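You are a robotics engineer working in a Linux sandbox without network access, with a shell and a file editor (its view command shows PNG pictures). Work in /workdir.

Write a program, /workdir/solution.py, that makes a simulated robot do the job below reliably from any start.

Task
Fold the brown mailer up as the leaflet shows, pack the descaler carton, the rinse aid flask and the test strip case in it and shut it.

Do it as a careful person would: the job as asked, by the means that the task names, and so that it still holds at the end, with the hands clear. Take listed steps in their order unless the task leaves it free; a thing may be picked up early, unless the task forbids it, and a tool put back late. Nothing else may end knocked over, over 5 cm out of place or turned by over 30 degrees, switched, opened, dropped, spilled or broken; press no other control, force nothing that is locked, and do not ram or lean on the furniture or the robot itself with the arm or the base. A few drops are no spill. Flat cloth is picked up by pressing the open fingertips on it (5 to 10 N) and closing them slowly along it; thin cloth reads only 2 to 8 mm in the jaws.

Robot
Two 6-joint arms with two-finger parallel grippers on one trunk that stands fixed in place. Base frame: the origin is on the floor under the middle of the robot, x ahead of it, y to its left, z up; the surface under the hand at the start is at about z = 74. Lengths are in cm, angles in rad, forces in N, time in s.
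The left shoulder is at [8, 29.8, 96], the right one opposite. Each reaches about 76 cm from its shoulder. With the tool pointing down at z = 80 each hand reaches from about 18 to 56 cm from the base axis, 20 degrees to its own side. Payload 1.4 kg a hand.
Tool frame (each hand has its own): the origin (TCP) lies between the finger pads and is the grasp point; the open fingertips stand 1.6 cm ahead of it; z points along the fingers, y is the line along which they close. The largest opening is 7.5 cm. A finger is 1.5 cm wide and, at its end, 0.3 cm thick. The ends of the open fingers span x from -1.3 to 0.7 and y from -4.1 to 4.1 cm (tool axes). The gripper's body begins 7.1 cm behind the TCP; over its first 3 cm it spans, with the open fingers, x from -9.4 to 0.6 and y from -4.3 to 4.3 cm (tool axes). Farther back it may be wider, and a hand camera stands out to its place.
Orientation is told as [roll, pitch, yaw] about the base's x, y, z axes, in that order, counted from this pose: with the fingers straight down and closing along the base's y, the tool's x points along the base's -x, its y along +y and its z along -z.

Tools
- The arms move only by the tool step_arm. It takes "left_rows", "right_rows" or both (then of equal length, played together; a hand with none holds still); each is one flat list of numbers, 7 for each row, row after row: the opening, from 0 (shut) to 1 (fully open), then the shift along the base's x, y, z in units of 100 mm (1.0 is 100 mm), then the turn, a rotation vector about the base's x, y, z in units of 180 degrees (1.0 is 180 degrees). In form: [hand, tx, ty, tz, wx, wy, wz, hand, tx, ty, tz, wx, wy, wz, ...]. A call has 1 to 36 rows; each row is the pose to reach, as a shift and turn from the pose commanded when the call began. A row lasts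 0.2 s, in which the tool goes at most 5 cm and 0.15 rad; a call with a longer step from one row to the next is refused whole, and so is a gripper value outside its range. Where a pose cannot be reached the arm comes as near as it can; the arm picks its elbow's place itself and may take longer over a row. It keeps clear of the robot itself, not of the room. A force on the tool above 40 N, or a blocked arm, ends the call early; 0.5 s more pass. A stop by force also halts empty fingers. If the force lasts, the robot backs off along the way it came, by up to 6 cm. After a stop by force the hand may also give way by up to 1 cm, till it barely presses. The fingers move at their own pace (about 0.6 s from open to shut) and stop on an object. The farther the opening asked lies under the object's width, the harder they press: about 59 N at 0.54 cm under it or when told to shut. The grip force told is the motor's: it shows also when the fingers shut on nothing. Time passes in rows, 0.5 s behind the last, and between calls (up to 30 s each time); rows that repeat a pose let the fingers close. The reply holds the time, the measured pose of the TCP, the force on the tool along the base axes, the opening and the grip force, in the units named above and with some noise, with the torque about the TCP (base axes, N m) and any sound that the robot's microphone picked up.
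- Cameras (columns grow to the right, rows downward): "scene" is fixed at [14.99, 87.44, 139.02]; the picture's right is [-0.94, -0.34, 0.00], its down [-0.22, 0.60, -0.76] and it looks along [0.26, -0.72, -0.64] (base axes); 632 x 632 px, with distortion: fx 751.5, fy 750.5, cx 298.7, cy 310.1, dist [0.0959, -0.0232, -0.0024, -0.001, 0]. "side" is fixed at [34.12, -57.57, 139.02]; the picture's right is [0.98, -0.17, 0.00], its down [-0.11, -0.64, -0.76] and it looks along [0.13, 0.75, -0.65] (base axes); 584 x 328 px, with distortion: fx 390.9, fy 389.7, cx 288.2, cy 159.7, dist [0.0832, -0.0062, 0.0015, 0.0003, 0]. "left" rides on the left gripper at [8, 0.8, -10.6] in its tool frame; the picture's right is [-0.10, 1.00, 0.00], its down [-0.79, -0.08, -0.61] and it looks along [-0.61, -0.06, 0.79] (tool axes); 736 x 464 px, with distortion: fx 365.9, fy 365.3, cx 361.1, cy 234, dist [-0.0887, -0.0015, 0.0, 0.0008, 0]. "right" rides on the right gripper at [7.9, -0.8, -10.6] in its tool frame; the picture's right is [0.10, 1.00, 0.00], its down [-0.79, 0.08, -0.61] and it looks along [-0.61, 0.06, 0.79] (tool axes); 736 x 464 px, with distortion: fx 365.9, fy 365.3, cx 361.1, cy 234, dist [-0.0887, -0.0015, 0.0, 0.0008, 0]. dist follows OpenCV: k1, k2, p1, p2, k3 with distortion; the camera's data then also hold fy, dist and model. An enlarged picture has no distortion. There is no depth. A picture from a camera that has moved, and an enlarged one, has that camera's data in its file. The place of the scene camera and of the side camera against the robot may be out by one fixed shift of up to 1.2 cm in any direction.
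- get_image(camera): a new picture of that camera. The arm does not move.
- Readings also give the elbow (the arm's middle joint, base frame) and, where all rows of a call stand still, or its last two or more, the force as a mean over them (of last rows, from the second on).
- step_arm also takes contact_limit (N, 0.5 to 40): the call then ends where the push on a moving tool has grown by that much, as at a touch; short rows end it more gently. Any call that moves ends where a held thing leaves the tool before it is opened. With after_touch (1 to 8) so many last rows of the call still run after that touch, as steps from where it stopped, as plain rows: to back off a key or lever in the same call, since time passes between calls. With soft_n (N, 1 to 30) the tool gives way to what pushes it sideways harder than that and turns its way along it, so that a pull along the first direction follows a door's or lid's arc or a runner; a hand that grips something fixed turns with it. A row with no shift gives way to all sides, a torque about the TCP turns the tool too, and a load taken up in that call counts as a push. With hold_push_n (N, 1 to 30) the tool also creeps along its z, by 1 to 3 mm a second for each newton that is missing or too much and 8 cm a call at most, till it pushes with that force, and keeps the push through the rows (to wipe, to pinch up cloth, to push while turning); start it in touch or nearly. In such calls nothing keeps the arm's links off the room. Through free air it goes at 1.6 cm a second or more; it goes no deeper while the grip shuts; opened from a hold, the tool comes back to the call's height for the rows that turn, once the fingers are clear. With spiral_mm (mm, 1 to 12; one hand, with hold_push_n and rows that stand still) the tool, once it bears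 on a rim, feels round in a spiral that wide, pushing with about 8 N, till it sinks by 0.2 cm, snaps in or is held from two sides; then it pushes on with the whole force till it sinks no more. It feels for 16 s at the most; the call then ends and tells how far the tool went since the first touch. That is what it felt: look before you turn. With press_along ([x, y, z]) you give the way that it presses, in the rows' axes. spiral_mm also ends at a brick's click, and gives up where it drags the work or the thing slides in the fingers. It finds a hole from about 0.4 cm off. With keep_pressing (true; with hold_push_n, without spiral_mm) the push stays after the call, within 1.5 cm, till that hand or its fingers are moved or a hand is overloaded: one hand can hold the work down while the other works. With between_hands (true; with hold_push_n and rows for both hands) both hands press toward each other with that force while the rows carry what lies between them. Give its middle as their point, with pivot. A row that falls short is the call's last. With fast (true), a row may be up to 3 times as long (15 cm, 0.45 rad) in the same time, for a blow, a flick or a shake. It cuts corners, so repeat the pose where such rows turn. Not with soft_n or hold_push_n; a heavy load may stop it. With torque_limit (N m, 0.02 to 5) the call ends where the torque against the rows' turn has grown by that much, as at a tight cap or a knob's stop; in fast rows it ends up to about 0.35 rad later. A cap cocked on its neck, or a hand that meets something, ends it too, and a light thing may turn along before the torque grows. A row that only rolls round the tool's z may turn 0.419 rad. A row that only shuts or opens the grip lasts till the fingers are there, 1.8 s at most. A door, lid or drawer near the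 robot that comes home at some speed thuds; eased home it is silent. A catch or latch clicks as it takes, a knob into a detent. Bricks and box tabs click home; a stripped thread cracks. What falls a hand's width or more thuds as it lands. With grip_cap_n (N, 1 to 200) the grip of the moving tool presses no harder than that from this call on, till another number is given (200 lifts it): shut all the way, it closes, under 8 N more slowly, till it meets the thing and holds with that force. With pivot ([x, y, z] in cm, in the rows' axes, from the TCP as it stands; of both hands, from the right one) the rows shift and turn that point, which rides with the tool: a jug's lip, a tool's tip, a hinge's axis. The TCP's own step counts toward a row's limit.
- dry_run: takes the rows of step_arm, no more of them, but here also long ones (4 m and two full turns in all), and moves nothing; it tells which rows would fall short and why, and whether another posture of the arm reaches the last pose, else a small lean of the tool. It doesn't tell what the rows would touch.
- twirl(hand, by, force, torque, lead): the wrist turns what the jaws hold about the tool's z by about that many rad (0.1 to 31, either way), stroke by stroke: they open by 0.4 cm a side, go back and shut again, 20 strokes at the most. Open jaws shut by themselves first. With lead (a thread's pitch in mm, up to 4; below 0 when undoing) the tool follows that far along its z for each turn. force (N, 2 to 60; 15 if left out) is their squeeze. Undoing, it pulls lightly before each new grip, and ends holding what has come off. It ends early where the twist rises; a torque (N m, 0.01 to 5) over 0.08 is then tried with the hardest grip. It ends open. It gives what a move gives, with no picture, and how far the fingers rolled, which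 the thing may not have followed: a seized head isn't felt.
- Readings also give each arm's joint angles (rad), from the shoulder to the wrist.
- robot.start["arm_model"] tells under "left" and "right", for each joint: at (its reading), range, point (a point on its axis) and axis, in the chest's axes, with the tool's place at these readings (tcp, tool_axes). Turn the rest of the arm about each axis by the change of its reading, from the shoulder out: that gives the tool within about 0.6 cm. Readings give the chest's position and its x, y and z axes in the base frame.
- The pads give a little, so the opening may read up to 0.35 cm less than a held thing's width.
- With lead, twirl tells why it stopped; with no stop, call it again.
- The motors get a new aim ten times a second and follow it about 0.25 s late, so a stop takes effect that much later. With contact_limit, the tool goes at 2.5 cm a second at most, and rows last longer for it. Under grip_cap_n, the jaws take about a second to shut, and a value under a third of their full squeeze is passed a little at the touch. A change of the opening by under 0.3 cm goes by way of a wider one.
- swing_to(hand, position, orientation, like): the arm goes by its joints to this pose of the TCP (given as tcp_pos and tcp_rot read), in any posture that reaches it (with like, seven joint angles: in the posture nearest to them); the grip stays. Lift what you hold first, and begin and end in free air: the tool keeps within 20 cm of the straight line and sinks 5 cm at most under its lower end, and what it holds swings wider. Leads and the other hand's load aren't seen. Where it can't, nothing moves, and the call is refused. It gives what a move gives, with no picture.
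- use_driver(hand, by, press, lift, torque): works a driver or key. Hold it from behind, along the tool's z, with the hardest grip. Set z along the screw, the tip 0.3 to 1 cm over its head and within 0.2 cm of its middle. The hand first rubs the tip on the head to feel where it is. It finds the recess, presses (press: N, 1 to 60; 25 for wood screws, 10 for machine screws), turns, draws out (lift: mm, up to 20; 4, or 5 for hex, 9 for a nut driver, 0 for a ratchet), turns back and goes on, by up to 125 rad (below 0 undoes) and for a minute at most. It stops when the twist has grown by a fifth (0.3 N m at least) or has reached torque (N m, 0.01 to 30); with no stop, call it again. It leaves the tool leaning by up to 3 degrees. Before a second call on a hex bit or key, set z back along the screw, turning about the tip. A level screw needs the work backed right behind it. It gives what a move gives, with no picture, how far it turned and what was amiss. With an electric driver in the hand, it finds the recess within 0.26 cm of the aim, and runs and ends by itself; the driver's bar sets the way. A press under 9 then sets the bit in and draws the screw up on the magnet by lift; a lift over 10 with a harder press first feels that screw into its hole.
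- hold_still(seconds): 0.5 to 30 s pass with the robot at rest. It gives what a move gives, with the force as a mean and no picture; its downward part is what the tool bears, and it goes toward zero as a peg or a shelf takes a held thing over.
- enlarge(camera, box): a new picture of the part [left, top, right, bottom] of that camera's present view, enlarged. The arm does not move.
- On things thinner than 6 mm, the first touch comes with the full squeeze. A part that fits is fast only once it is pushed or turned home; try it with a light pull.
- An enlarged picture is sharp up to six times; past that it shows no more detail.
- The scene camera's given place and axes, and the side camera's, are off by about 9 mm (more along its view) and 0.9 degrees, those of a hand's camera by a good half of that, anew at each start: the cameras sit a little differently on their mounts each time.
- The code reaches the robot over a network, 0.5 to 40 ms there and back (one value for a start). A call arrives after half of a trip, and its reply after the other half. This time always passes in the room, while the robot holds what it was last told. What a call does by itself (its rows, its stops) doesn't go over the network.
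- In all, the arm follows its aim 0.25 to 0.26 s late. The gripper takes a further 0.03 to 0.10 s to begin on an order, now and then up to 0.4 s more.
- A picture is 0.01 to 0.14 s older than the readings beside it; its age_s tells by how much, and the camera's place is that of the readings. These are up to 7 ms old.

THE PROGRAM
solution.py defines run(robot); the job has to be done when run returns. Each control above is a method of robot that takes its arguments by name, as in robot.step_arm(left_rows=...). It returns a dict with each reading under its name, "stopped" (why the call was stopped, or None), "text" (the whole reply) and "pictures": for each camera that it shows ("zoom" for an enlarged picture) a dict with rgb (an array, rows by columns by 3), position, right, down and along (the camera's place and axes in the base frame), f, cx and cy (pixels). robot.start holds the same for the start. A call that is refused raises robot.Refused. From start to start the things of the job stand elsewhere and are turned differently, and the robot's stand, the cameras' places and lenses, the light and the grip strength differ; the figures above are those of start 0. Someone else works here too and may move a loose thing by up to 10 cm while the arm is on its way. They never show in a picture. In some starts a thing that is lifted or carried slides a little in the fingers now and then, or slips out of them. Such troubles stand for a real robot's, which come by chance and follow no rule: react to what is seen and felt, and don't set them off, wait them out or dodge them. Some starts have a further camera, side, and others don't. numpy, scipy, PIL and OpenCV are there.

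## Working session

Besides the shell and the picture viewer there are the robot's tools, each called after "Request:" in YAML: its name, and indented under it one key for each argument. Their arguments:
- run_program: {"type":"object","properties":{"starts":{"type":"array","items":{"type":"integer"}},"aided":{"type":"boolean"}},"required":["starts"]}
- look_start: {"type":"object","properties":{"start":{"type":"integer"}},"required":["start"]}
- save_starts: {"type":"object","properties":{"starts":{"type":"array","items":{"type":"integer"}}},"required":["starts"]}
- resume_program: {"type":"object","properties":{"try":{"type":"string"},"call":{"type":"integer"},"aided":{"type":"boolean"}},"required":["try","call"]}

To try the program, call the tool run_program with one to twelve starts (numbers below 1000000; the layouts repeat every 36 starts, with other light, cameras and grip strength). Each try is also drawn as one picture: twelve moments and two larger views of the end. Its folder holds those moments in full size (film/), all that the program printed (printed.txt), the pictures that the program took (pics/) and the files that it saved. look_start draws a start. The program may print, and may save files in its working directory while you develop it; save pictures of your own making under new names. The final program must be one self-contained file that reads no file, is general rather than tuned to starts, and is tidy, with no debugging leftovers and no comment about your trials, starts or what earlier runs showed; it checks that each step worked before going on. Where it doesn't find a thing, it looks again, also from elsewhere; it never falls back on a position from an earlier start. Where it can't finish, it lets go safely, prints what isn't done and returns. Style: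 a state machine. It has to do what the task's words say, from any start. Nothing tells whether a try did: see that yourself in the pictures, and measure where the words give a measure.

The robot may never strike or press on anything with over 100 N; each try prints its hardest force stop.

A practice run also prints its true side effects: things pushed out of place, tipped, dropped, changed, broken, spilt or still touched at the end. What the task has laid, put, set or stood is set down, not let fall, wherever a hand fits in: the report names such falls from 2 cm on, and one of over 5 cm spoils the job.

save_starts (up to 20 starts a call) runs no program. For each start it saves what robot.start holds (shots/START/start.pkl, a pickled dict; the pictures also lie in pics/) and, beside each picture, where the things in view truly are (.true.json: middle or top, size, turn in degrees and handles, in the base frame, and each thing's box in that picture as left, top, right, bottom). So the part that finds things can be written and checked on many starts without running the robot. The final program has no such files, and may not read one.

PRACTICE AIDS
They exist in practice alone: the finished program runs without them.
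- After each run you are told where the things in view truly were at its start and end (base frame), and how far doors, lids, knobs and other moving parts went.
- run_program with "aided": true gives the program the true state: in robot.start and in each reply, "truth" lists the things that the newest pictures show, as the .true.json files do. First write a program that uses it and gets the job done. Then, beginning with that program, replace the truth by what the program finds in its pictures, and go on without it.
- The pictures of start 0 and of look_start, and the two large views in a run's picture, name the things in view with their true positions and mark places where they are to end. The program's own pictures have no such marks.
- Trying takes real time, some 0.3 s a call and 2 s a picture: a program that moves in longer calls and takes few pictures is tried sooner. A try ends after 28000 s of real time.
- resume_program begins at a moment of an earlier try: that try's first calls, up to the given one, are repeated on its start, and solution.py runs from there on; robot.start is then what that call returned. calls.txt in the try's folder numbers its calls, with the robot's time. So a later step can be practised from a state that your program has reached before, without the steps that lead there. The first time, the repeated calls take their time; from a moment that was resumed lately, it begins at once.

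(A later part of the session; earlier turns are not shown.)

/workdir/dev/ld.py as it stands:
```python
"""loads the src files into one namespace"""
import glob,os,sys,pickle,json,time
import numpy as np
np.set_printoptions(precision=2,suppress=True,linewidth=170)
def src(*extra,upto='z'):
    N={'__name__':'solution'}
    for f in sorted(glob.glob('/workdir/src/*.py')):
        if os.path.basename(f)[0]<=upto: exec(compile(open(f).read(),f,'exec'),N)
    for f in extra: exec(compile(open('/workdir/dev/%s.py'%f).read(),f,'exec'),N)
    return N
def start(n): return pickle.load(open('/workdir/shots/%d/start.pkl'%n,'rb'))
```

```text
truly, at the start (base frame, cm): brown mailer middle [37.1, 1.7, 74.1], turned -85.0 degrees; descaler carton middle [55.3, -24.4, 74.9], turned 103.0 degrees; brown mailer inside top [37.5, 1.7, 74.3], turned -85.0 degrees; rinse aid flask middle [56.3, 32.2, 75.0], turned -153.0 degrees; test strip case middle [46.1, -30.5, 74.8], turned 65.0 degrees; brown mailer right front ear middle [29.4, -10.9, 74.1], turned to -0.0 degrees (shut 90.0, open 0.0); brown mailer right outer wall middle [38.2, -11.6, 74.1], turned to -0.0 degrees (shut 90.0, open 0.0); brown mailer right wall top middle [38.5, -15.4, 74.1], turned to 0.0 degrees (shut 90.0, open 0.0); brown mailer right inner wall middle [38.8, -19.1, 74.1], turned to 0.0 degrees (shut 90.0, open 0.0); brown mailer front wall middle [28.3, 0.9, 74.1], turned to 0.0 degrees (shut 90.0, open 0.0); brown mailer left front ear middle [27.5, 12.8, 74.1], turned to -0.0 degrees (shut 90.0, open 0.0); brown mailer left outer wall middle [36.0, 14.9, 74.1], turned to -0.0 degrees (shut 90.0, open 0.0); brown mailer left wall top middle [35.7, 18.7, 74.1], turned to 0.0 degrees (shut 90.0, open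 0.0); brown mailer right back ear middle [46.8, -9.5, 74.1], turned to 0.0 degrees (shut 90.0, open 0.0); brown mailer left inner wall middle [35.4, 22.4, 74.1], turned to 0.0 degrees (shut 90.0, open 0.0); brown mailer left back ear middle [44.8, 14.2, 74.1], turned to 0.0 degrees (shut 90.0, open 0.0)
truly, at the end (base frame, cm): brown mailer middle [38.4, 8.5, 74.1], turned -11.0 degrees; descaler carton middle [38.3, 9.0, 75.2], turned -12.0 degrees; rinse aid flask middle [37.4, 9.4, 77.1], turned 168.0 degrees; test strip case middle [38.9, 9.2, 78.9], turned 169.0 degrees; brown mailer left wall top middle [29.1, 10.3, 81.1], turned to 82.8 degrees (shut 90.0, open 0.0); brown mailer left back ear middle [29.7, 13.3, 77.5], turned to 89.5 degrees (shut 90.0, open 0.0); brown mailer left lid wing middle [30.4, 10.4, 78.3], turned to 101.5 degrees (shut 90.0, open 0.0); brown mailer lid middle [38.5, 8.7, 80.8], turned to 92.6 degrees (shut 90.0, open 0.0); brown mailer back wall middle [39.4, 13.9, 77.6], turned to 90.0 degrees (shut 90.0, open 0.0); brown mailer left inner wall middle [29.4, 10.3, 77.7], turned to 96.5 degrees (shut 90.0, open 0.0); brown mailer left outer wall middle [28.8, 10.4, 77.6], turned to 89.6 degrees (shut 90.0, open 0.0); brown mailer left front ear middle [28.5, 7.1, 77.7], turned to 89.5 degrees (shut 90.0, open 0.0); brown mailer right wall top middle [47.8, 6.7, 81.1], turned to 83.0 degrees (shut 90.0, open 0.0); brown mailer tuck flap middle [37.5, 3.6, 77.5], turned to 86.8 degrees (shut 90.0, open 0.0); brown mailer front wall middle [37.3, 2.9, 77.6], turned to 84.9 degrees (shut 90.0, open 0.0); brown mailer right lid wing middle [46.8, 7.3, 78.3], turned to 96.2 degrees (shut 90.0, open 0.0)
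truly, parts that move: brown mailer right front ear turns from 90 (shut) to 0 (open) degrees: -0 at the start, -23.7 to 155.1 on the way, 89.5 at the end; brown mailer right outer wall turns from 90 (shut) to 0 (open) degrees: -0 at the start, -2.2 to 90.4 on the way, 89.6 at the end; brown mailer right wall top turns from 90 (shut) to 0 (open) degrees: 0 at the start, -1.4 to 99.1 on the way, 83 at the end; brown mailer right inner wall turns from 90 (shut) to 0 (open) degrees: 0 at the start, 0 to 112.2 on the way, 96.4 at the end; brown mailer front wall turns from 90 (shut) to 0 (open) degrees: 0 at the start, 0 to 145.1 on the way, 84.9 at the end; brown mailer left front ear turns from 90 (shut) to 0 (open) degrees: -0 at the start, -23.7 to 154.9 on the way, 89.5 at the end; brown mailer left outer wall turns from 90 (shut) to 0 (open) degrees: -0 at the start, -6.5 to 90.4 on the way, 89.6 at the end; brown mailer left wall top turns from 90 (shut) to 0 (open) degrees: 0 at the start, -1 to 99.9 on the way, 82.8 at the end
The mailer is packed and shut.
surve@0 shift.tsc@56 pry.rw@80 fold.rw@100 pry.lw@152 fold.lw@174 crank@220 carry@269 pry.f@285 fold.f@304 twist.r@359 twist.l@435 pry.ri@514 roll.r@533 pry.li@590 roll.l@611 pack.dc@670 pack.raf@706 pack.tsc@738 carry@769 creas@794 tuck_@823 end t892

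start 130: the program ran to its end; ended at 972 s after 625 calls; force stops 0; side effects: none; picture: runs/086_start130/film.png
truly, at the start (base frame, cm): brown mailer middle [31.5, -2.4, 74.1], turned -101.0 degrees; descaler carton middle [26.4, -36.4, 74.9], turned -69.0 degrees; brown mailer inside top [31.9, -2.5, 74.3], turned -101.0 degrees; rinse aid flask middle [43.0, 23.0, 75.0], turned 98.0 degrees; test strip case middle [48.7, -27.0, 74.8], turned -121.0 degrees; brown mailer front wall middle [22.8, -0.7, 74.1], turned to 0.0 degrees (shut 90.0, open 0.0); brown mailer right inner wall middle [27.5, -22.8, 74.1], turned to 0.0 degrees (shut 90.0, open 0.0); brown mailer right wall top middle [28.2, -19.2, 74.1], turned to 0.0 degrees (shut 90.0, open 0.0); brown mailer left front ear middle [25.2, 10.9, 74.1], turned to -0.0 degrees (shut 90.0, open 0.0); brown mailer right outer wall middle [28.9, -15.4, 74.1], turned to -0.0 degrees (shut 90.0, open 0.0); brown mailer left outer wall middle [34.0, 10.7, 74.1], turned to -0.0 degrees (shut 90.0, open 0.0); brown mailer right back ear middle [37.7, -15.7, 74.1], turned to 0.0 degrees (shut 90.0, open 0.0); brown mailer left wall top middle [34.7, 14.4, 74.1], turned to 0.0 degrees (shut 90.0, open 0.0); brown mailer back wall middle [40.2, -4.1, 74.1], turned to -0.0 degrees (shut 90.0, open 0.0); brown mailer left back ear middle [42.3, 7.6, 74.1], turned to 0.0 degrees (shut 90.0, open 0.0); brown mailer right front ear middle [20.6, -12.4, 74.1], turned to -0.0 degrees (shut 90.0, open 0.0)
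truly, at the end (base frame, cm): brown mailer middle [38.8, 8.7, 74.1], turned -8.0 degrees; descaler carton middle [38.9, 8.9, 75.2], turned 171.0 degrees; brown mailer inside top [38.8, 9.1, 74.3], turned -8.0 degrees; rinse aid flask middle [39.3, 8.7, 77.1], turned -8.0 degrees; test strip case middle [38.9, 9.2, 78.9], turned -9.0 degrees; brown mailer left wall top middle [29.4, 10.1, 81.1], turned to 84.2 degrees (shut 90.0, open 0.0); brown mailer left back ear middle [29.8, 13.2, 77.6], turned to 89.5 degrees (shut 90.0, open 0.0); brown mailer left lid wing middle [30.8, 10.6, 78.3], turned to 101.3 degrees (shut 90.0, open 0.0); brown mailer lid middle [38.9, 9.2, 80.8], turned to 95.5 degrees (shut 90.0, open 0.0); brown mailer left inner wall middle [29.7, 10.0, 77.7], turned to 95.2 degrees (shut 90.0, open 0.0); brown mailer left outer wall middle [29.0, 10.2, 77.6], turned to 89.6 degrees (shut 90.0, open 0.0); brown mailer back wall middle [39.6, 14.3, 77.6], turned to 87.0 degrees (shut 90.0, open 0.0); brown mailer left front ear middle [28.9, 6.8, 77.7], turned to 89.4 degrees (shut 90.0, open 0.0); brown mailer right wall top middle [48.2, 7.4, 81.1], turned to 83.7 degrees (shut 90.0, open 0.0); brown mailer tuck flap middle [38.1, 3.9, 77.5], turned to 83.6 degrees (shut 90.0, open 0.0); brown mailer front wall middle [38.0, 3.1, 77.6], turned to 84.4 degrees (shut 90.0, open 0.0)
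truly, parts that move: brown mailer front wall turns from 90 (shut) to 0 (open) degrees: 0 at the start, 0 to 147.1 on the way, 84.4 at the end; brown mailer right inner wall turns from 90 (shut) to 0 (open) degrees: 0 at the start, 0 to 109.9 on the way, 95.7 at the end; brown mailer right wall top turns from 90 (shut) to 0 (open) degrees: 0 at the start, -0.7 to 98.8 on the way, 83.7 at the end; brown mailer left front ear turns from 90 (shut) to 0 (open) degrees: -0 at the start, -27.9 to 154.7 on the way, 89.4 at the end; brown mailer right outer wall turns from 90 (shut) to 0 (open) degrees: -0 at the start, -4.6 to 90.4 on the way, 89.6 at the end; brown mailer left outer wall turns from 90 (shut) to 0 (open) degrees: -0 at the start, -2.6 to 90.4 on the way, 89.6 at the end; brown mailer right back ear turns from 90 (shut) to 0 (open) degrees: 0 at the start, -27.9 to 149.2 on the way, 89.5 at the end; brown mailer left wall top turns from 90 (shut) to 0 (open) degrees: 0 at the start, -0.8 to 98.7 on the way, 84.2 at the end
The mailer is packed and shut.
surve@0 shift.raf@57 shift.tsc@88 pry.rw@109 fold.rw@133 carry@184 pry.lw@206 fold.lw@230 crank@284 carry@329 pry.f@348 pry.f@367 fold.f@388 twist.r@449 twist.l@524 pry.ri@600 roll.r@619 pry.li@675 roll.l@695 pack.dc@751 pack.raf@793 pack.tsc@833 carry@862 creas@879 tuck_@908 end t972

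start 131: the program ran to its end; ended at 927 s after 599 calls; force stops 0; side effects: none; picture: runs/086_start131/film.png
truly, at the start (base frame, cm): brown mailer middle [43.4, 4.2, 74.1], turned -106.0 degrees; descaler carton middle [43.0, -29.0, 74.9], turned 89.0 degrees; brown mailer inside top [43.8, 4.1, 74.3], turned -106.0 degrees; rinse aid flask middle [39.5, 32.3, 75.0], turned 17.0 degrees; test strip case middle [34.0, -28.5, 74.8], turned 84.0 degrees; brown mailer front wall middle [34.9, 6.6, 74.1], turned to 0.0 degrees (shut 90.0, open 0.0); brown mailer right inner wall middle [37.8, -15.8, 74.1], turned to 0.0 degrees (shut 90.0, open 0.0); brown mailer right wall top middle [38.8, -12.2, 74.1], turned to 0.0 degrees (shut 90.0, open 0.0); brown mailer right front ear middle [31.8, -4.8, 74.1], turned to -0.0 degrees (shut 90.0, open 0.0); brown mailer right outer wall middle [39.8, -8.6, 74.1], turned to -0.0 degrees (shut 90.0, open 0.0); brown mailer left front ear middle [38.3, 18.0, 74.1], turned to -0.0 degrees (shut 90.0, open 0.0); brown mailer left outer wall middle [47.0, 17.1, 74.1], turned to -0.0 degrees (shut 90.0, open 0.0); brown mailer right back ear middle [48.6, -9.6, 74.1], turned to 0.0 degrees (shut 90.0, open 0.0); brown mailer left wall top middle [48.0, 20.7, 74.1], turned to 0.0 degrees (shut 90.0, open 0.0); brown mailer left inner wall middle [49.1, 24.3, 74.1], turned to 0.0 degrees (shut 90.0, open 0.0); brown mailer back wall middle [52.0, 1.8, 74.1], turned to -0.0 degrees (shut 90.0, open 0.0)
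truly, at the end (base frame, cm): brown mailer middle [37.5, 9.8, 74.1], turned -7.0 degrees; descaler carton middle [37.5, 10.1, 75.2], turned 171.0 degrees; brown mailer inside top [37.5, 10.2, 74.3], turned -7.0 degrees; rinse aid flask middle [38.1, 9.9, 77.1], turned -7.0 degrees; test strip case middle [37.8, 10.7, 78.9], turned 172.0 degrees; brown mailer left wall top middle [28.1, 11.1, 81.1], turned to 84.1 degrees (shut 90.0, open 0.0); brown mailer left back ear middle [28.5, 14.2, 77.6], turned to 89.5 degrees (shut 90.0, open 0.0); brown mailer left lid wing middle [29.5, 11.5, 78.3], turned to 101.3 degrees (shut 90.0, open 0.0); brown mailer lid middle [37.6, 10.3, 80.8], turned to 95.5 degrees (shut 90.0, open 0.0); brown mailer left inner wall middle [28.4, 11.0, 77.7], turned to 95.2 degrees (shut 90.0, open 0.0); brown mailer left outer wall middle [27.7, 11.1, 77.6], turned to 89.6 degrees (shut 90.0, open 0.0); brown mailer back wall middle [38.2, 15.4, 77.6], turned to 87.0 degrees (shut 90.0, open 0.0); brown mailer left front ear middle [27.6, 7.9, 77.6], turned to 89.5 degrees (shut 90.0, open 0.0); brown mailer right wall top middle [46.9, 8.6, 81.1], turned to 82.7 degrees (shut 90.0, open 0.0); brown mailer tuck flap middle [36.9, 5.0, 77.5], turned to 83.6 degrees (shut 90.0, open 0.0); brown mailer front wall middle [36.8, 4.3, 77.6], turned to 86.5 degrees (shut 90.0, open 0.0)
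truly, parts that move: brown mailer front wall turns from 90 (shut) to 0 (open) degrees: 0 at the start, 0 to 145.7 on the way, 86.5 at the end; brown mailer right inner wall turns from 90 (shut) to 0 (open) degrees: 0 at the start, 0 to 111 on the way, 96.6 at the end; brown mailer right wall top turns from 90 (shut) to 0 (open) degrees: 0 at the start, -1.3 to 100.2 on the way, 82.7 at the end; brown mailer right front ear turns from 90 (shut) to 0 (open) degrees: -0 at the start, -25.2 to 154.6 on the way, 89.5 at the end; brown mailer right outer wall turns from 90 (shut) to 0 (open) degrees: -0 at the start, -0.8 to 90.4 on the way, 89.6 at the end; brown mailer left front ear turns from 90 (shut) to 0 (open) degrees: -0 at the start, -25.2 to 155.7 on the way, 89.5 at the end; brown mailer left outer wall turns from 90 (shut) to 0 (open) degrees: -0 at the start, -3.2 to 90.4 on the way, 89.6 at the end; brown mailer right back ear turns from 90 (shut) to 0 (open) degrees: 0 at the start, -28.2 to 149.7 on the way, 89.5 at the end
The mailer is packed and shut.
surve@0 shift.tsc@54 shift.raf@81 shift.dc@104 pry.f@131 fold.f@152 carry@213 pry.rw@234 fold.rw@257 pry.lw@307 fold.lw@326 crank@374 twist.r@419 twist.l@494 pry.ri@571 roll.r@590 pry.li@645 roll.l@664 pack.dc@722 pack.raf@755 pack.tsc@785 carry@813 creas@835 tuck_@862 end t927

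start 132: the program ran to its end; ended at 1117 s after 737 calls; force stops 0; side effects: none; picture: runs/086_start132/film.png
truly, at the start (base frame, cm): brown mailer middle [37.7, -11.2, 74.1], turned -14.0 degrees; descaler carton middle [26.7, -36.9, 74.9], turned -175.0 degrees; brown mailer inside top [37.8, -10.8, 74.3], turned -14.0 degrees; rinse aid flask middle [37.2, 27.2, 75.0], turned -95.0 degrees; test strip case middle [42.8, -34.4, 74.8], turned -35.0 degrees; brown mailer left back ear middle [28.3, 0.1, 74.1], turned to 0.0 degrees (shut 90.0, open 0.0); brown mailer left lid wing middle [31.1, 8.5, 74.1], turned to 0.0 degrees (shut 90.0, open 0.0); brown mailer left outer wall middle [24.8, -8.0, 74.1], turned to -0.0 degrees (shut 90.0, open 0.0); brown mailer left wall top middle [21.1, -7.1, 74.1], turned to -0.0 degrees (shut 90.0, open 0.0); brown mailer back wall middle [39.9, -2.6, 74.1], turned to -0.0 degrees (shut 90.0, open 0.0); brown mailer left inner wall middle [17.5, -6.1, 74.1], turned to -0.0 degrees (shut 90.0, open 0.0); brown mailer front wall middle [35.5, -19.8, 74.1], turned to 0.0 degrees (shut 90.0, open 0.0); brown mailer lid middle [42.0, 5.8, 74.1], turned to -0.0 degrees (shut 90.0, open 0.0); brown mailer left front ear middle [24.0, -16.8, 74.1], turned to -0.0 degrees (shut 90.0, open 0.0); brown mailer tuck flap middle [44.0, 13.9, 74.1], turned to -0.0 degrees (shut 90.0, open 0.0); brown mailer right front ear middle [47.1, -22.6, 74.1], turned to -0.0 degrees (shut 90.0, open 0.0)
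truly, at the end (base frame, cm): brown mailer middle [40.0, 6.4, 74.1], turned -10.0 degrees; descaler carton middle [40.4, 7.0, 78.8], turned -11.0 degrees; brown mailer inside top [40.0, 6.8, 74.3], turned -10.0 degrees; test strip case middle [40.4, 7.0, 77.1], turned 171.0 degrees; brown mailer left wall top middle [30.6, 8.1, 81.1], turned to 82.2 degrees (shut 90.0, open 0.0); brown mailer left back ear middle [31.2, 11.2, 77.5], turned to 89.5 degrees (shut 90.0, open 0.0); brown mailer left lid wing middle [32.0, 8.3, 78.3], turned to 101.7 degrees (shut 90.0, open 0.0); brown mailer left inner wall middle [31.0, 8.1, 77.7], turned to 97.1 degrees (shut 90.0, open 0.0); brown mailer lid middle [40.0, 6.7, 80.8], turned to 93.6 degrees (shut 90.0, open 0.0); brown mailer left outer wall middle [30.3, 8.2, 77.6], turned to 89.6 degrees (shut 90.0, open 0.0); brown mailer back wall middle [40.9, 11.8, 77.6], turned to 89.0 degrees (shut 90.0, open 0.0); brown mailer left front ear middle [30.0, 4.9, 77.7], turned to 89.5 degrees (shut 90.0, open 0.0); brown mailer right wall top middle [49.3, 4.7, 81.1], turned to 83.4 degrees (shut 90.0, open 0.0); brown mailer tuck flap middle [39.0, 1.5, 77.5], turned to 85.7 degrees (shut 90.0, open 0.0); brown mailer front wall middle [38.9, 0.8, 77.6], turned to 84.5 degrees (shut 90.0, open 0.0); brown mailer right lid wing middle [48.3, 5.3, 78.3], turned to 96.3 degrees (shut 90.0, open 0.0)
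truly, parts that move: brown mailer left back ear turns from 90 (shut) to 0 (open) degrees: 0 at the start, -28.5 to 149.3 on the way, 89.5 at the end; brown mailer left lid wing turns from 90 (shut) to 0 (open) degrees: 0 at the start, 0 to 172 on the way, 101.7 at the end; brown mailer left outer wall turns from 90 (shut) to 0 (open) degrees: -0 at the start, -2.2 to 90.4 on the way, 89.6 at the end; brown mailer left wall top turns from 90 (shut) to 0 (open) degrees: -0 at the start, -0.8 to 99.9 on the way, 82.2 at the end; brown mailer back wall turns from 90 (shut) to 0 (open) degrees: -0 at the start, -0.2 to 147.4 on the way, 89 at the end; brown mailer left inner wall turns from 90 (shut) to 0 (open) degrees: -0 at the start, -0 to 112.4 on the way, 97.1 at the end; brown mailer front wall turns from 90 (shut) to 0 (open) degrees: 0 at the start, 0 to 141.5 on the way, 84.5 at the end; brown mailer lid turns from 90 (shut) to 0 (open) degrees: -0 at the start, -137.8 to 93.6 on the way, 93.6 at the end
shift descaler carton: a finger has landed on the descaler carton
shift descaler carton: a finger has landed on the descaler carton
shift descaler carton: a finger has landed on the descaler carton
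shift descaler carton: a finger has landed on the descaler carton
shift descaler carton: a finger has landed on the descaler carton
shift descaler carton: a finger has landed on the descaler carton
shift descaler carton: a finger has landed on the descaler carton
shift descaler carton: a finger has landed on the descaler carton
pack descaler carton: the descaler carton lies elsewhere now
The mailer is packed and shut.
surve@0 shift.raf@56 pry.f@78 fold.f@103 carry@160 carry@185 pry.rw@212 fold.rw@234 pry.lw@286 fold.lw@306 crank@358 carry@403 twist.r@428 twist.l@503 pry.ri@580 roll.r@601 pry.li@658 roll.l@681 pack.dc@737 pack.dc@737 shift.dc@737 ! pack.dc@754 shift.dc@754 ! pack.dc@770 shift.dc@770 ! pack.dc@787 shift.dc@787 ! pack.raf@803 pack.tsc@837 pack.dc@875 shift.dc@875 ! pack.dc@890 shift.dc@890 ! pack.dc@908 shift.dc@908 ! pack.dc@925 shift.dc@925 ! pack.dc@942 shift.dc@942 pack.dc@966 ! pack.dc@973 carry@1002 creas@1024 tuck_@1051 end t1117

start 133: the program ran to its end; ended at 990 s after 630 calls; force stops 0; side effects: none; picture: runs/086_start133/film.png
truly, at the start (base frame, cm): brown mailer middle [33.2, 2.2, 74.1], turned -92.0 degrees; descaler carton middle [34.1, -31.0, 74.9], turned -30.0 degrees; brown mailer inside top [33.6, 2.2, 74.3], turned -92.0 degrees; rinse aid flask middle [38.7, 37.6, 75.0], turned 126.0 degrees; test strip case middle [50.6, -22.2, 74.8], turned -117.0 degrees; brown mailer right inner wall middle [32.6, -18.6, 74.1], turned to 0.0 degrees (shut 90.0, open 0.0); brown mailer left outer wall middle [33.5, 15.5, 74.1], turned to -0.0 degrees (shut 90.0, open 0.0); brown mailer right wall top middle [32.7, -14.9, 74.1], turned to 0.0 degrees (shut 90.0, open 0.0); brown mailer left front ear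 middle [24.8, 14.3, 74.1], turned to -0.0 degrees (shut 90.0, open 0.0); brown mailer left wall top middle [33.6, 19.3, 74.1], turned to 0.0 degrees (shut 90.0, open 0.0); brown mailer right outer wall middle [32.8, -11.1, 74.1], turned to -0.0 degrees (shut 90.0, open 0.0); brown mailer left back ear middle [42.2, 13.9, 74.1], turned to 0.0 degrees (shut 90.0, open 0.0); brown mailer left inner wall middle [33.7, 23.0, 74.1], turned to 0.0 degrees (shut 90.0, open 0.0); brown mailer front wall middle [24.4, 2.4, 74.1], turned to 0.0 degrees (shut 90.0, open 0.0); brown mailer right back ear middle [41.6, -9.9, 74.1], turned to 0.0 degrees (shut 90.0, open 0.0); brown mailer right front ear middle [24.2, -9.4, 74.1], turned to -0.0 degrees (shut 90.0, open 0.0)
truly, at the end (base frame, cm): brown mailer middle [38.3, 7.1, 74.1], turned -14.0 degrees; descaler carton middle [38.2, 7.5, 75.2], turned 166.0 degrees; brown mailer inside top [38.4, 7.5, 74.3], turned -14.0 degrees; test strip case middle [38.5, 7.5, 78.9], turned -17.0 degrees; brown mailer left wall top middle [29.0, 9.3, 81.1], turned to 81.4 degrees (shut 90.0, open 0.0); brown mailer left back ear middle [29.8, 12.4, 77.5], turned to 89.5 degrees (shut 90.0, open 0.0); brown mailer left lid wing middle [30.5, 9.5, 78.3], turned to 102.6 degrees (shut 90.0, open 0.0); brown mailer lid middle [38.4, 7.5, 80.8], turned to 94.4 degrees (shut 90.0, open 0.0); brown mailer left inner wall middle [29.4, 9.3, 77.8], turned to 97.9 degrees (shut 90.0, open 0.0); brown mailer left outer wall middle [28.7, 9.4, 77.6], turned to 89.6 degrees (shut 90.0, open 0.0); brown mailer back wall middle [39.6, 12.5, 77.6], turned to 88.1 degrees (shut 90.0, open 0.0); brown mailer left front ear middle [28.3, 6.2, 77.6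], turned to 89.5 degrees (shut 90.0, open 0.0); brown mailer tuck flap middle [37.1, 2.3, 77.5], turned to 84.8 degrees (shut 90.0, open 0.0); brown mailer right wall top middle [47.5, 4.9, 81.1], turned to 83.9 degrees (shut 90.0, open 0.0); brown mailer front wall middle [36.9, 1.6, 77.6], turned to 85.8 degrees (shut 90.0, open 0.0); brown mailer right lid wing middle [46.9, 5.6, 78.3], turned to 90.1 degrees (shut 90.0, open 0.0)
truly, parts that move: brown mailer right inner wall turns from 90 (shut) to 0 (open) degrees: 0 at the start, 0 to 113.4 on the way, 95.5 at the end; brown mailer left outer wall turns from 90 (shut) to 0 (open) degrees: -0 at the start, -3.7 to 90.4 on the way, 89.6 at the end; brown mailer right wall top turns from 90 (shut) to 0 (open) degrees: 0 at the start, -0.9 to 99.6 on the way, 83.9 at the end; brown mailer left front ear turns from 90 (shut) to 0 (open) degrees: -0 at the start, -18.1 to 155.5 on the way, 89.5 at the end; brown mailer left wall top turns from 90 (shut) to 0 (open) degrees: 0 at the start, -1.1 to 100.2 on the way, 81.4 at the end; brown mailer right outer wall turns from 90 (shut) to 0 (open) degrees: -0 at the start, -3.6 to 90.4 on the way, 89.6 at the end; brown mailer left back ear turns from 90 (shut) to 0 (open) degrees: 0 at the start, -28 to 149.1 on the way, 89.5 at the end; brown mailer left inner wall turns from 90 (shut) to 0 (open) degrees: 0 at the start, 0 to 112.7 on the way, 97.9 at the end
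The mailer is packed and shut.
surve@0 shift.dc@57 shift.tsc@87 pry.lw@113 fold.lw@138 carry@190 pry.rw@211 fold.rw@232 fold.lw@286 crank@331 carry@379 pry.f@400 fold.f@420 twist.r@476 twist.l@556 pry.ri@633 roll.r@652 pry.li@708 roll.l@732 pack.dc@788 pack.raf@821 pack.tsc@847 carry@878 creas@900 tuck_@929 end t990

start 134: the program ran to its end; ended at 1043 s after 666 calls; force stops 0; side effects: none; picture: runs/086_start134/film.png
truly, at the start (base frame, cm): brown mailer middle [34.1, 3.7, 74.1], turned -83.0 degrees; descaler carton middle [45.1, -31.2, 74.9], turned 161.0 degrees; brown mailer inside top [34.5, 3.7, 74.3], turned -83.0 degrees; rinse aid flask middle [51.6, 35.5, 75.0], turned 130.0 degrees; test strip case middle [56.0, -25.4, 74.8], turned 126.0 degrees; brown mailer left front ear middle [24.1, 14.4, 74.1], turned to -0.0 degrees (shut 90.0, open 0.0); brown mailer front wall middle [25.4, 2.6, 74.1], turned to -0.0 degrees (shut 90.0, open 0.0); linen caddy middle [48.7, -53.5, 76.0], turned 0.0 degrees; brown mailer left outer wall middle [32.5, 16.9, 74.1], turned to -0.0 degrees (shut 90.0, open 0.0); brown mailer left wall top middle [32.1, 20.6, 74.1], turned to 0.0 degrees (shut 90.0, open 0.0); brown mailer left inner wall middle [31.6, 24.3, 74.1], turned to 0.0 degrees (shut 90.0, open 0.0); brown mailer left back ear middle [41.3, 16.5, 74.1], turned to 0.0 degrees (shut 90.0, open 0.0); brown mailer back wall middle [42.9, 4.7, 74.1], turned to -0.0 degrees (shut 90.0, open 0.0); brown mailer right front ear middle [26.9, -9.2, 74.1], turned to -0.0 degrees (shut 90.0, open 0.0); brown mailer right outer wall middle [35.8, -9.5, 74.1], turned to -0.0 degrees (shut 90.0, open 0.0); brown mailer right back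 ear middle [44.2, -7.1, 74.1], turned to 0.0 degrees (shut 90.0, open 0.0)
truly, at the end (base frame, cm): brown mailer middle [38.8, 7.0, 74.1], turned -10.0 degrees; descaler carton middle [39.0, 7.6, 75.2], turned -12.0 degrees; brown mailer inside top [38.9, 7.4, 74.3], turned -10.0 degrees; rinse aid flask middle [38.1, 7.8, 77.1], turned 168.0 degrees; test strip case middle [38.9, 7.8, 78.9], turned -11.0 degrees; brown mailer left wall top middle [29.4, 8.7, 81.1], turned to 83.5 degrees (shut 90.0, open 0.0); brown mailer left back ear middle [30.0, 11.6, 77.4], turned to 89.5 degrees (shut 90.0, open 0.0); brown mailer left lid wing middle [30.8, 8.7, 78.3], turned to 102.8 degrees (shut 90.0, open 0.0); brown mailer lid middle [38.8, 7.1, 80.8], turned to 92.0 degrees (shut 90.0, open 0.0); brown mailer back wall middle [39.8, 12.3, 77.6], turned to 90.5 degrees (shut 90.0, open 0.0); brown mailer left inner wall middle [29.8, 8.6, 77.7], turned to 95.9 degrees (shut 90.0, open 0.0); brown mailer left outer wall middle [29.1, 8.8, 77.6], turned to 89.6 degrees (shut 90.0, open 0.0); brown mailer left front ear middle [28.8, 5.3, 77.7], turned to 89.4 degrees (shut 90.0, open 0.0); brown mailer right wall top middle [48.2, 5.3, 81.1], turned to 81.3 degrees (shut 90.0, open 0.0); brown mailer tuck flap middle [37.9, 2.0, 77.5], turned to 87.4 degrees (shut 90.0, open 0.0); brown mailer front wall middle [37.7, 1.3, 77.5], turned to 83.1 degrees (shut 90.0, open 0.0)
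truly, parts that move: brown mailer left front ear turns from 90 (shut) to 0 (open) degrees: -0 at the start, -18.6 to 155.5 on the way, 89.4 at the end; brown mailer front wall turns from 90 (shut) to 0 (open) degrees: -0 at the start, -0 to 143.3 on the way, 83.1 at the end; brown mailer left outer wall turns from 90 (shut) to 0 (open) degrees: -0 at the start, -4.3 to 90.4 on the way, 89.6 at the end; brown mailer left wall top turns from 90 (shut) to 0 (open) degrees: 0 at the start, -1 to 99.1 on the way, 83.5 at the end; brown mailer left inner wall turns from 90 (shut) to 0 (open) degrees: 0 at the start, 0 to 112.2 on the way, 95.9 at the end; brown mailer left back ear turns from 90 (shut) to 0 (open) degrees: 0 at the start, -29.2 to 149.4 on the way, 89.5 at the end; brown mailer back wall turns from 90 (shut) to 0 (open) degrees: -0 at the start, -0.1 to 147.5 on the way, 90.5 at the end; brown mailer right front ear turns from 90 (shut) to 0 (open) degrees: -0 at the start, -18.6 to 154.9 on the way, 89.5 at the end
roll right: the right wall is not in the jaws
The mailer is packed and shut.
surve@0 shift.dc@56 pry.lw@89 fold.lw@114 carry@169 pry.rw@196 fold.rw@219 fold.lw@272 crank@318 carry@362 pry.f@381 fold.f@403 twist.r@464 twist.l@538 pry.ri@616 roll.r@639 ! roll.r@694 pry.li@753 roll.l@772 pack.dc@830 pack.raf@861 pack.tsc@894 carry@930 creas@952 tuck_@980 end t1043

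start 135: the program ran to its end; ended at 929 s after 605 calls; force stops 1, the hardest at 40 N; side effects: none; picture: runs/086_start135/film.png
truly, at the start (base frame, cm): brown mailer middle [40.3, 8.0, 74.1], turned -69.0 degrees; descaler carton middle [42.6, -19.2, 74.9], turned -176.0 degrees; brown mailer inside top [40.7, 8.1, 74.3], turned -69.0 degrees; rinse aid flask middle [49.3, 48.7, 75.0], turned 142.0 degrees; test strip case middle [61.4, -7.7, 74.8], turned 138.0 degrees; brown mailer left wall top middle [34.1, 23.9, 74.1], turned to 0.0 degrees (shut 90.0, open 0.0); brown mailer left inner wall middle [32.7, 27.3, 74.1], turned to 0.0 degrees (shut 90.0, open 0.0); brown mailer left outer wall middle [35.4, 20.3, 74.1], turned to -0.0 degrees (shut 90.0, open 0.0); brown mailer left back ear middle [44.1, 22.2, 74.1], turned to 0.0 degrees (shut 90.0, open 0.0); brown mailer left front ear middle [27.8, 15.8, 74.1], turned to -0.0 degrees (shut 90.0, open 0.0); brown mailer left lid wing middle [52.5, 24.8, 74.1], turned to 0.0 degrees (shut 90.0, open 0.0); brown mailer back wall middle [48.6, 11.2, 74.1], turned to -0.0 degrees (shut 90.0, open 0.0); brown mailer front wall middle [32.1, 4.7, 74.1], turned to 0.0 degrees (shut 90.0, open 0.0); brown mailer lid middle [56.6, 14.4, 74.1], turned to -0.0 degrees (shut 90.0, open 0.0); linen caddy middle [48.8, -43.4, 76.0], turned 0.0 degrees; brown mailer tuck flap middle [64.4, 17.4, 74.1], turned to -0.0 degrees (shut 90.0, open 0.0)
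truly, at the end (base frame, cm): brown mailer middle [38.2, 7.8, 74.1], turned -10.0 degrees; descaler carton middle [37.9, 7.6, 75.2], turned -13.0 degrees; rinse aid flask middle [36.8, 8.2, 77.1], turned 170.0 degrees; test strip case middle [37.8, 8.2, 78.9], turned 170.0 degrees; brown mailer left wall top middle [28.8, 9.4, 81.1], turned to 81.4 degrees (shut 90.0, open 0.0); brown mailer left back ear middle [29.3, 12.4, 77.5], turned to 89.5 degrees (shut 90.0, open 0.0); brown mailer left lid wing middle [30.2, 9.6, 78.3], turned to 101.6 degrees (shut 90.0, open 0.0); brown mailer lid middle [38.2, 8.1, 80.8], turned to 93.7 degrees (shut 90.0, open 0.0); brown mailer back wall middle [39.1, 13.2, 77.6], turned to 88.8 degrees (shut 90.0, open 0.0); brown mailer left inner wall middle [29.1, 9.3, 77.8], turned to 97.9 degrees (shut 90.0, open 0.0); brown mailer left outer wall middle [28.4, 9.4, 77.6], turned to 89.6 degrees (shut 90.0, open 0.0); brown mailer left front ear middle [28.2, 6.0, 77.7], turned to 89.5 degrees (shut 90.0, open 0.0); brown mailer right wall top middle [47.6, 6.2, 81.1], turned to 84.4 degrees (shut 90.0, open 0.0); brown mailer tuck flap middle [37.3, 2.9, 77.5], turned to 85.5 degrees (shut 90.0, open 0.0); brown mailer front wall middle [37.2, 2.1, 77.5], turned to 82.8 degrees (shut 90.0, open 0.0); brown mailer right inner wall middle [47.2, 6.3, 77.7], turned to 95.0 degrees (shut 90.0, open 0.0)
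truly, parts that move: brown mailer left wall top turns from 90 (shut) to 0 (open) degrees: 0 at the start, -1.1 to 99.2 on the way, 81.4 at the end; brown mailer left inner wall turns from 90 (shut) to 0 (open) degrees: 0 at the start, 0 to 113.3 on the way, 97.9 at the end; brown mailer left outer wall turns from 90 (shut) to 0 (open) degrees: -0 at the start, -6 to 90.4 on the way, 89.6 at the end; brown mailer left back ear turns from 90 (shut) to 0 (open) degrees: 0 at the start, -26.6 to 149.8 on the way, 89.5 at the end; brown mailer left front ear turns from 90 (shut) to 0 (open) degrees: -0 at the start, -18 to 155 on the way, 89.5 at the end; brown mailer left lid wing turns from 90 (shut) to 0 (open) degrees: 0 at the start, 0 to 172 on the way, 101.6 at the end; brown mailer back wall turns from 90 (shut) to 0 (open) degrees: -0 at the start, -0.1 to 146.2 on the way, 88.8 at the end; brown mailer front wall turns from 90 (shut) to 0 (open) degrees: 0 at the start, 0 to 143.1 on the way, 82.8 at the end
pry right inner: an arm was stopped
The mailer is packed and shut.
surve@0 shift.dc@54 shift.tsc@83 pry.f@113 fold.f@135 carry@196 pry.rw@216 fold.rw@239 pry.lw@287 fold.lw@306 crank@356 twist.r@406 twist.l@483 pry.ri@561 ! pry.ri@578 roll.r@599 pry.li@655 roll.l@674 pack.dc@731 pack.raf@763 pack.tsc@790 carry@819 creas@839 tuck_@867 end t929
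```

```bash
cd /workdir
W=210 dev/show 086_start132 736 772 | grep -v -E "look|  off" | head -40; echo ...; W=210 dev/show 086_start132 924 975 | grep -v -E "look|  off|park" | head -44
```

```text
== 086_start132
462 t 737 off (-0.02 0.30 -0.4) lt-6 rfe-4 rbe-5 rt-8
462 t 737 STATE pack descaler carton
465 t 737 off (-0.19 0.51 -0.1) lt-6 rfe-4 rbe-5 rt-8
465 t 737 STATE pack descaler carton
465 t 737 STATE shift descaler carton
468 t 744 pick>over_item:433 r e[0.1 0.3 0 ] F[-1 0 1] w7.48
469 t 745 settle r e[0 -0.1 0.1] F[-1 0 -2] w7.48
471 t 746 pick>over_item:433 r e[0 -0.1 0.1] F[-1 -1 -1] w7.48
471 t 746 settle r e[0 -0.1 0.1] F[-1 -1 -1] w7.48
472 t 747 pick>over_item:433 r e[-0.1 -0.2 -1.3] F[0 3 13] w7.47
472 t 747 SETBACK
473 t 751 recover>back_off:91 r e[0 -0.1 0.3] F[0 0 -1] w7.48
477 t 754 off (-0.06 0.07 -0.4) lt-6 rfe-5 rbe-6 rt-9
477 t 754 STATE pack descaler carton
477 t 754 STATE shift descaler carton
480 t 760 pick>over_item:433 r e[-0.1 0.5 -0.1] F[-1 1 0] w7.48
481 t 760 settle r e[0.1 -0.2 0 ] F[0 -1 1] w7.48
483 t 762 pick>over_item:433 r e[0 -0.2 0.2] F[0 -3 1] w7.48
483 t 762 settle r e[0 -0.2 0.2] F[0 -3 1] w7.48
484 t 763 pick>over_item:433 r e[0 -0.3 -1.3] F[2 2 13] w7.49
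484 t 763 SETBACK
485 t 766 recover>back_off:91 r e[0 0 0.4] F[1 1 -1] w7.48
489 t 770 off (-0.05 0.13 -0.4) lbe-3 lt-7 rfe-5 rbe-6 rt-9
489 t 770 STATE pack descaler carton
489 t 770 STATE shift descaler carton
...
== 086_start132
603 t 925 off (-0.00 0.15 -0.4) lfe-3 lbe-4 lt-7 rfe-6 rbe-10 rt-12 BAD
603 t 925 STATE pack descaler carton
603 t 925 STATE shift descaler carton
606 t 931 pick>over_item:433 r e[0 0.3 0 ] F[0 0 -0] w7.50
607 t 932 settle r e[0 -0.1 0 ] F[-1 -1 0] w7.50
609 t 933 pick>over_item:433 r e[0 -0.3 0 ] F[-2 0 0] w7.50
610 t 934 settle r e[0 0.1 0 ] F[0 1 0] w7.50
611 t 935 pick>over_item:433 r e[0 -0.1 -1.3] F[0 2 12] w7.49
611 t 935 SETBACK
612 t 938 recover>back_off:91 r e[0.1 -0.4 0.4] F[0 1 -0] w7.50
616 t 942 off (-0.02 0.16 -0.3) lfe-3 lbe-4 lt-7 rfe-7 rbe-11 rt-12 BAD
616 t 942 STATE pack descaler carton
616 t 942 STATE shift descaler carton
619 t 948 pick>over_item:433 r e[0.4 0.6 -0.1] F[0 0 1] w7.50
620 t 949 settle r e[-0.1 0.1 -0.1] F[-1 -2 1] w7.50
622 t 950 pick>over_item:433 r e[-0.1 0 -0.1] F[0 -2 1] w7.50
622 t 950 settle r e[-0.1 0 -0.1] F[0 -2 1] w7.50
623 t 951 pick>over_item:433 r e[-0.1 0.2 0.1] F[1 0 2] w7.50
623 t 951 settle r e[-0.1 0.2 0.1] F[1 0 2] w7.50
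624 t 953 shift>pick:433 r e[0 0.3 0.2] F[1 0 1] w4.99 | carton[26.3, -36.8, 74.9] y170 t0
625 t 954 shift>pick:433 r e[-0.2 -0.5 0.5] F[0 -1 -2] w4.94 | carton[27.1, -37.0, 77.6] y170 t1
627 t 957 shift:437 r e[0 -0.3 -0.1] F[1 0 0] w4.94 | carton[31.7, -35.9, 75.7] y165 t1
628 t 958 shift>set_down:440 r e[0 -0.1 0.1] F[1 0 0] w4.94 | carton[31.5, -35.8, 75.1] y165 t1
629 t 959 shift>set_down:440 r e[0.1 -0.1 -0.1] F[2 -1 2] w4.97
630 t 960 shift>set_down:440 r e[0.1 0 -0.5] F[1 -1 4] w4.96 | carton[31.5, -35.7, 74.9] y165 t0
631 t 962 shift>set_down:440 r e[0.1 -0.1 0.4] F[1 0 -1] w5.84
635 t 966 off (-0.03 0.22 -0.3) lfe-3 lbe-4 lt-7 rfe-7 rbe-11 rt-13 BAD
635 t 966 STATE pack descaler carton
637 t 970 SETBACK
641 t 973 off (-0.00 0.21 -0.4) lfe-3 lbe-4 lt-7 rfe-7 rbe-11 rt-13 BAD
641 t 973 STATE pack descaler carton
```

```bash
cd /workdir; W=260 dev/show 086_start125 440 468 | grep -v -E "park" | head -24; echo; W=260 dev/show 086_start124 57 99 | grep -v -E "park|look|  off" | head -24
```

```text
== 086_start125
314 t 442 crank>hold:302 l e[0.8 0.6 0.8] F[-1 -4 29] w0.68
318 t 445 look begin>approach:303 (38.7 0.2 -90) F85 lfe-7 lw103 rfe-10 rw101
318 t 445 off (0.04 -0.00 1.2) F3 lfe3
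320 t 448 settle r e[0.1 0 0 ] F[0 1 1] w4.43
321 t 449 crank>shut_on:304 r e[-0.1 0 0.2] F[1 -1 3] w0.20 | rw96
322 t 453 ** stopped in row 18 (right hand): the force on the tool passed its limit at 40 N
324 t 455 crank:307 r e[0 0 -0] F[0 0 4] w0.19 | B129 L-133 mailer[38.4, -0.6, 74.1] y-93 t0
324 t 455 SETBACK
325 t 458 recover>back_off:91 r e[-0.3 -0.6 0.4] F[0 1 -2] w2.19 | B60 L-80
326 t 461 recover>back_off:91 l e[-0.2 -0.3 -0.3] F[1 0 -2] w2.64 | F75
331 t 466 look inspect:109 (38.7 -0.2 -92) F74 B58 L-78 lfe-9 lw103 rfe-10 rw98
331 t 466 off (0.23 0.39 1.1) rbe3
331 t 466 STATE crank
331 t 466 SETBACK
334 t 466 look inspect:109 (38.7 -0.2 -92) F73 B58 L-79 lfe-9 lw103 rfe-11 rw98
334 t 466 off (0.21 0.46 1.1) rbe3
334 t 466 STATE crank
334 t 466 SETBACK
337 t 466 look inspect:109 (38.7 -0.2 -92) F73 B59 L-79 lfe-9 lw102 rfe-11 rbe3 rw98
337 t 466 off (0.22 0.47 1.2) rbe4
337 t 466 STATE twist_ears right

== 086_start124
33 t 57 item descaler carton 46.4 -24.0 90 true [48.3, -22.0, 74.9]
33 t 57 item rinse aid flask 49.5 36.6 -110 true [49.9, 36.8, 75.0]
33 t 57 item test strip case 24.3 -21.2 112 true [26.3, -20.4, 74.8]
33 t 57 offsets [0.65 -0.37 0.82 2.08 -0.6 -1.72] [-1.02 0.46 0.41 5.01 1.47 -1.31] mounts [0.28 -0.36 -0.97 0.04 -0.04 0.01] [0.34 0.01 -0.4 0.18 0.33 -0.07]
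33 t 57 mailer (32.0 1.8 -76) items {'desc': '46.4 -24.0 90', 'rins': '49.5 36.6 -110', 'test': '24.3 -21.2 112'} flat [32.54 0 74 ]
33 t 57 shift [-1.63 -0.6 0 ] yaw -1.0 true items {'desc': ([48.3, -22.0, 74.9], 89.0), 'rins': ([49.9, 36.8, 75.0], -110.0), 'test': ([26.3, -20.4, 74.8], 115.0)}
36 t 57 off (0.12 0.13 -1.3)
36 t 57 STATE shift test strip case
39 t 70 pick>over_item:433 r e[-0.1 0.4 0.1] F[0 0 3] w7.47
41 t 72 settle r e[0 0.1 -0.1] F[1 1 -0] w7.47
43 t 73 pick>over_item:433 r e[0 0.3 0 ] F[-1 2 -0] w7.47
45 t 75 settle r e[0 -0.1 0 ] F[0 2 -0] w7.47
46 t 76 pick>over_item:433 r e[0 0 0] F[-1 0 2] w7.47
46 t 76 settle r e[0 0 0] F[-1 0 2] w7.47
47 t 80 shift>pick:433 r e[0 0 0.1] F[-1 0 3] w4.33
48 t 81 shift>pick:433 r e[0 -0.3 0.1] F[-1 0 -2] w4.33 | case[26.6, -20.3, 77.9] y115 t1
50 t 91 shift:437 r e[0 -0.1 0 ] F[-1 -1 1] w4.33 | case[27.7, -29.2, 75.5] y-119 t1
51 t 92 shift>set_down:440 r e[0 -0.1 -0.1] F[-1 1 2] w4.33 | case[27.8, -29.2, 75.2] y-119 t1
52 t 92 shift>set_down:440 r e[0 -0.1 -0.1] F[0 -1 5] w4.33 | case[27.8, -29.3, 74.9] y-119 t1
53 t 93 shift>set_down:440 r e[0 -0.1 -0.4] F[0 -1 9] w4.33
54 t 94 ** stopped in row 2 (right hand): the force on the tool passed its limit at 40 N
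56 t 96 shift>set_down:440 r e[0 0 -0] F[0 0 0] w5.32
56 t 96 SETBACK
```

```bash
cd /workdir; cat dev/cpt.py; ls runs/086_start132/pics | grep png | awk -F_ '$1>500 && $1<720' | grep right | tr '\n' ' '; W=260 dev/show 086_start132 0 60 | grep -E "item|offsets|shift"; grep -n "item " runs/086_start132/log.txt | cut -c1-140 | tail -8; cat dev/pv.py | head -30
```

```text
"""helpers to load a checkpoint into an offline job"""
import sys; sys.path.insert(0,'/workdir/sim')
from ld import *
import glob,io,zlib
N=src(); globals().update(N)
np.set_printoptions(precision=1,suppress=True,linewidth=200)
class Th(pickle.Unpickler):
    def persistent_load(s,n): return N[n]
def cp(run,name):
    f=sorted(glob.glob('/workdir/runs/%s/*%s*.pkl'%(run,name)))[0]
    return Th(io.BytesIO(zlib.decompress(open(f,'rb').read()))).load()
def job(run,name):
    d=cp(run,name); j=Job.__new__(Job); j.__dict__.update(d['data'])
    j.joints=lambda h: joints_for(h,j.goal(h)); j.width=lambda h:j.goal(h).width
    return j,d
502_right.png 504_right.png 507_right.png 514_right.png 516_right.png 519_right.png 526_right.png 528_right.png 531_right.png 539_right.png 541_right.png 544_right.png 551_right.png 578_right.png 580_right.png 584_right.png 598_right.png 602_right.png 604_right.png 607_right.png 614_right.png 616_right.png 619_right.png 627_right.png 629_right.png 633_right.png 640_right.png 642_right.png 645_right.png 653_right.png 655_right.png 658_right.png 672_right.png 674_right.png 678_right.png 680_right.png 682_right.png 693_right.png 697_right.png 702_right.png 715_right.png 718_right.png 33 t 56 item descaler carton 25.2 -36.9 -175 true [26.7, -36.9, 74.9]
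33 t 56 item rinse aid flask 36.5 28.9 -100 true [37.2, 27.2, 75.0]
33 t 56 item test strip case 41.7 -35.2 -42 true [42.8, -34.4, 74.8]
33 t 56 offsets [0.89 0.09 0.21 2.37 1.69 0.49] [0.51 0.57 -0.46 3.63 3 0.66] mounts [0.02 -0.16 0.73 -0.44 -0.08 0.16] [0.08 -0.44 -0.36 0.5 -0.06 0.07]
33 t 56 mailer (36.6 -11.4 -14) items {'desc': '25.2 -36.9 -175', 'rins': '36.5 28.9 -100', 'test': '41.7 -35.2 -42'} flat [32.31 0 74 ]
33 t 56 shift [-1.13 -0.19 0 ] yaw -0.3 true items {'desc': ([26.7, -36.9, 74.9], -175.0), 'rins': ([37.2, 27.2, 75.0], -95.0), 'test': ([42.8, -34.4, 74.8], -35.0)}
36 t 56 STATE shift rinse aid flask
18:  33 t  56   item descaler carton 25.2 -36.9 -175 true [26.7, -36.9, 74.9]
19:  33 t  56   item rinse aid flask 36.5 28.9 -100 true [37.2, 27.2, 75.0]
20:  33 t  56   item test strip case 41.7 -35.2 -42 true [42.8, -34.4, 74.8]
"""load a saved picture as a View (nominal camera pose)"""
import sys,json; sys.path.insert(0,'/workdir/sim')
from ld import *
N=src(); globals().update(N)
np.set_printoptions(precision=2,suppress=True,linewidth=200)
from PIL import Image
def picture(f):
    d=json.load(open(f[:-4]+'.json')); d['rgb']=np.array(Image.open(f).convert('RGB')); return d
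```

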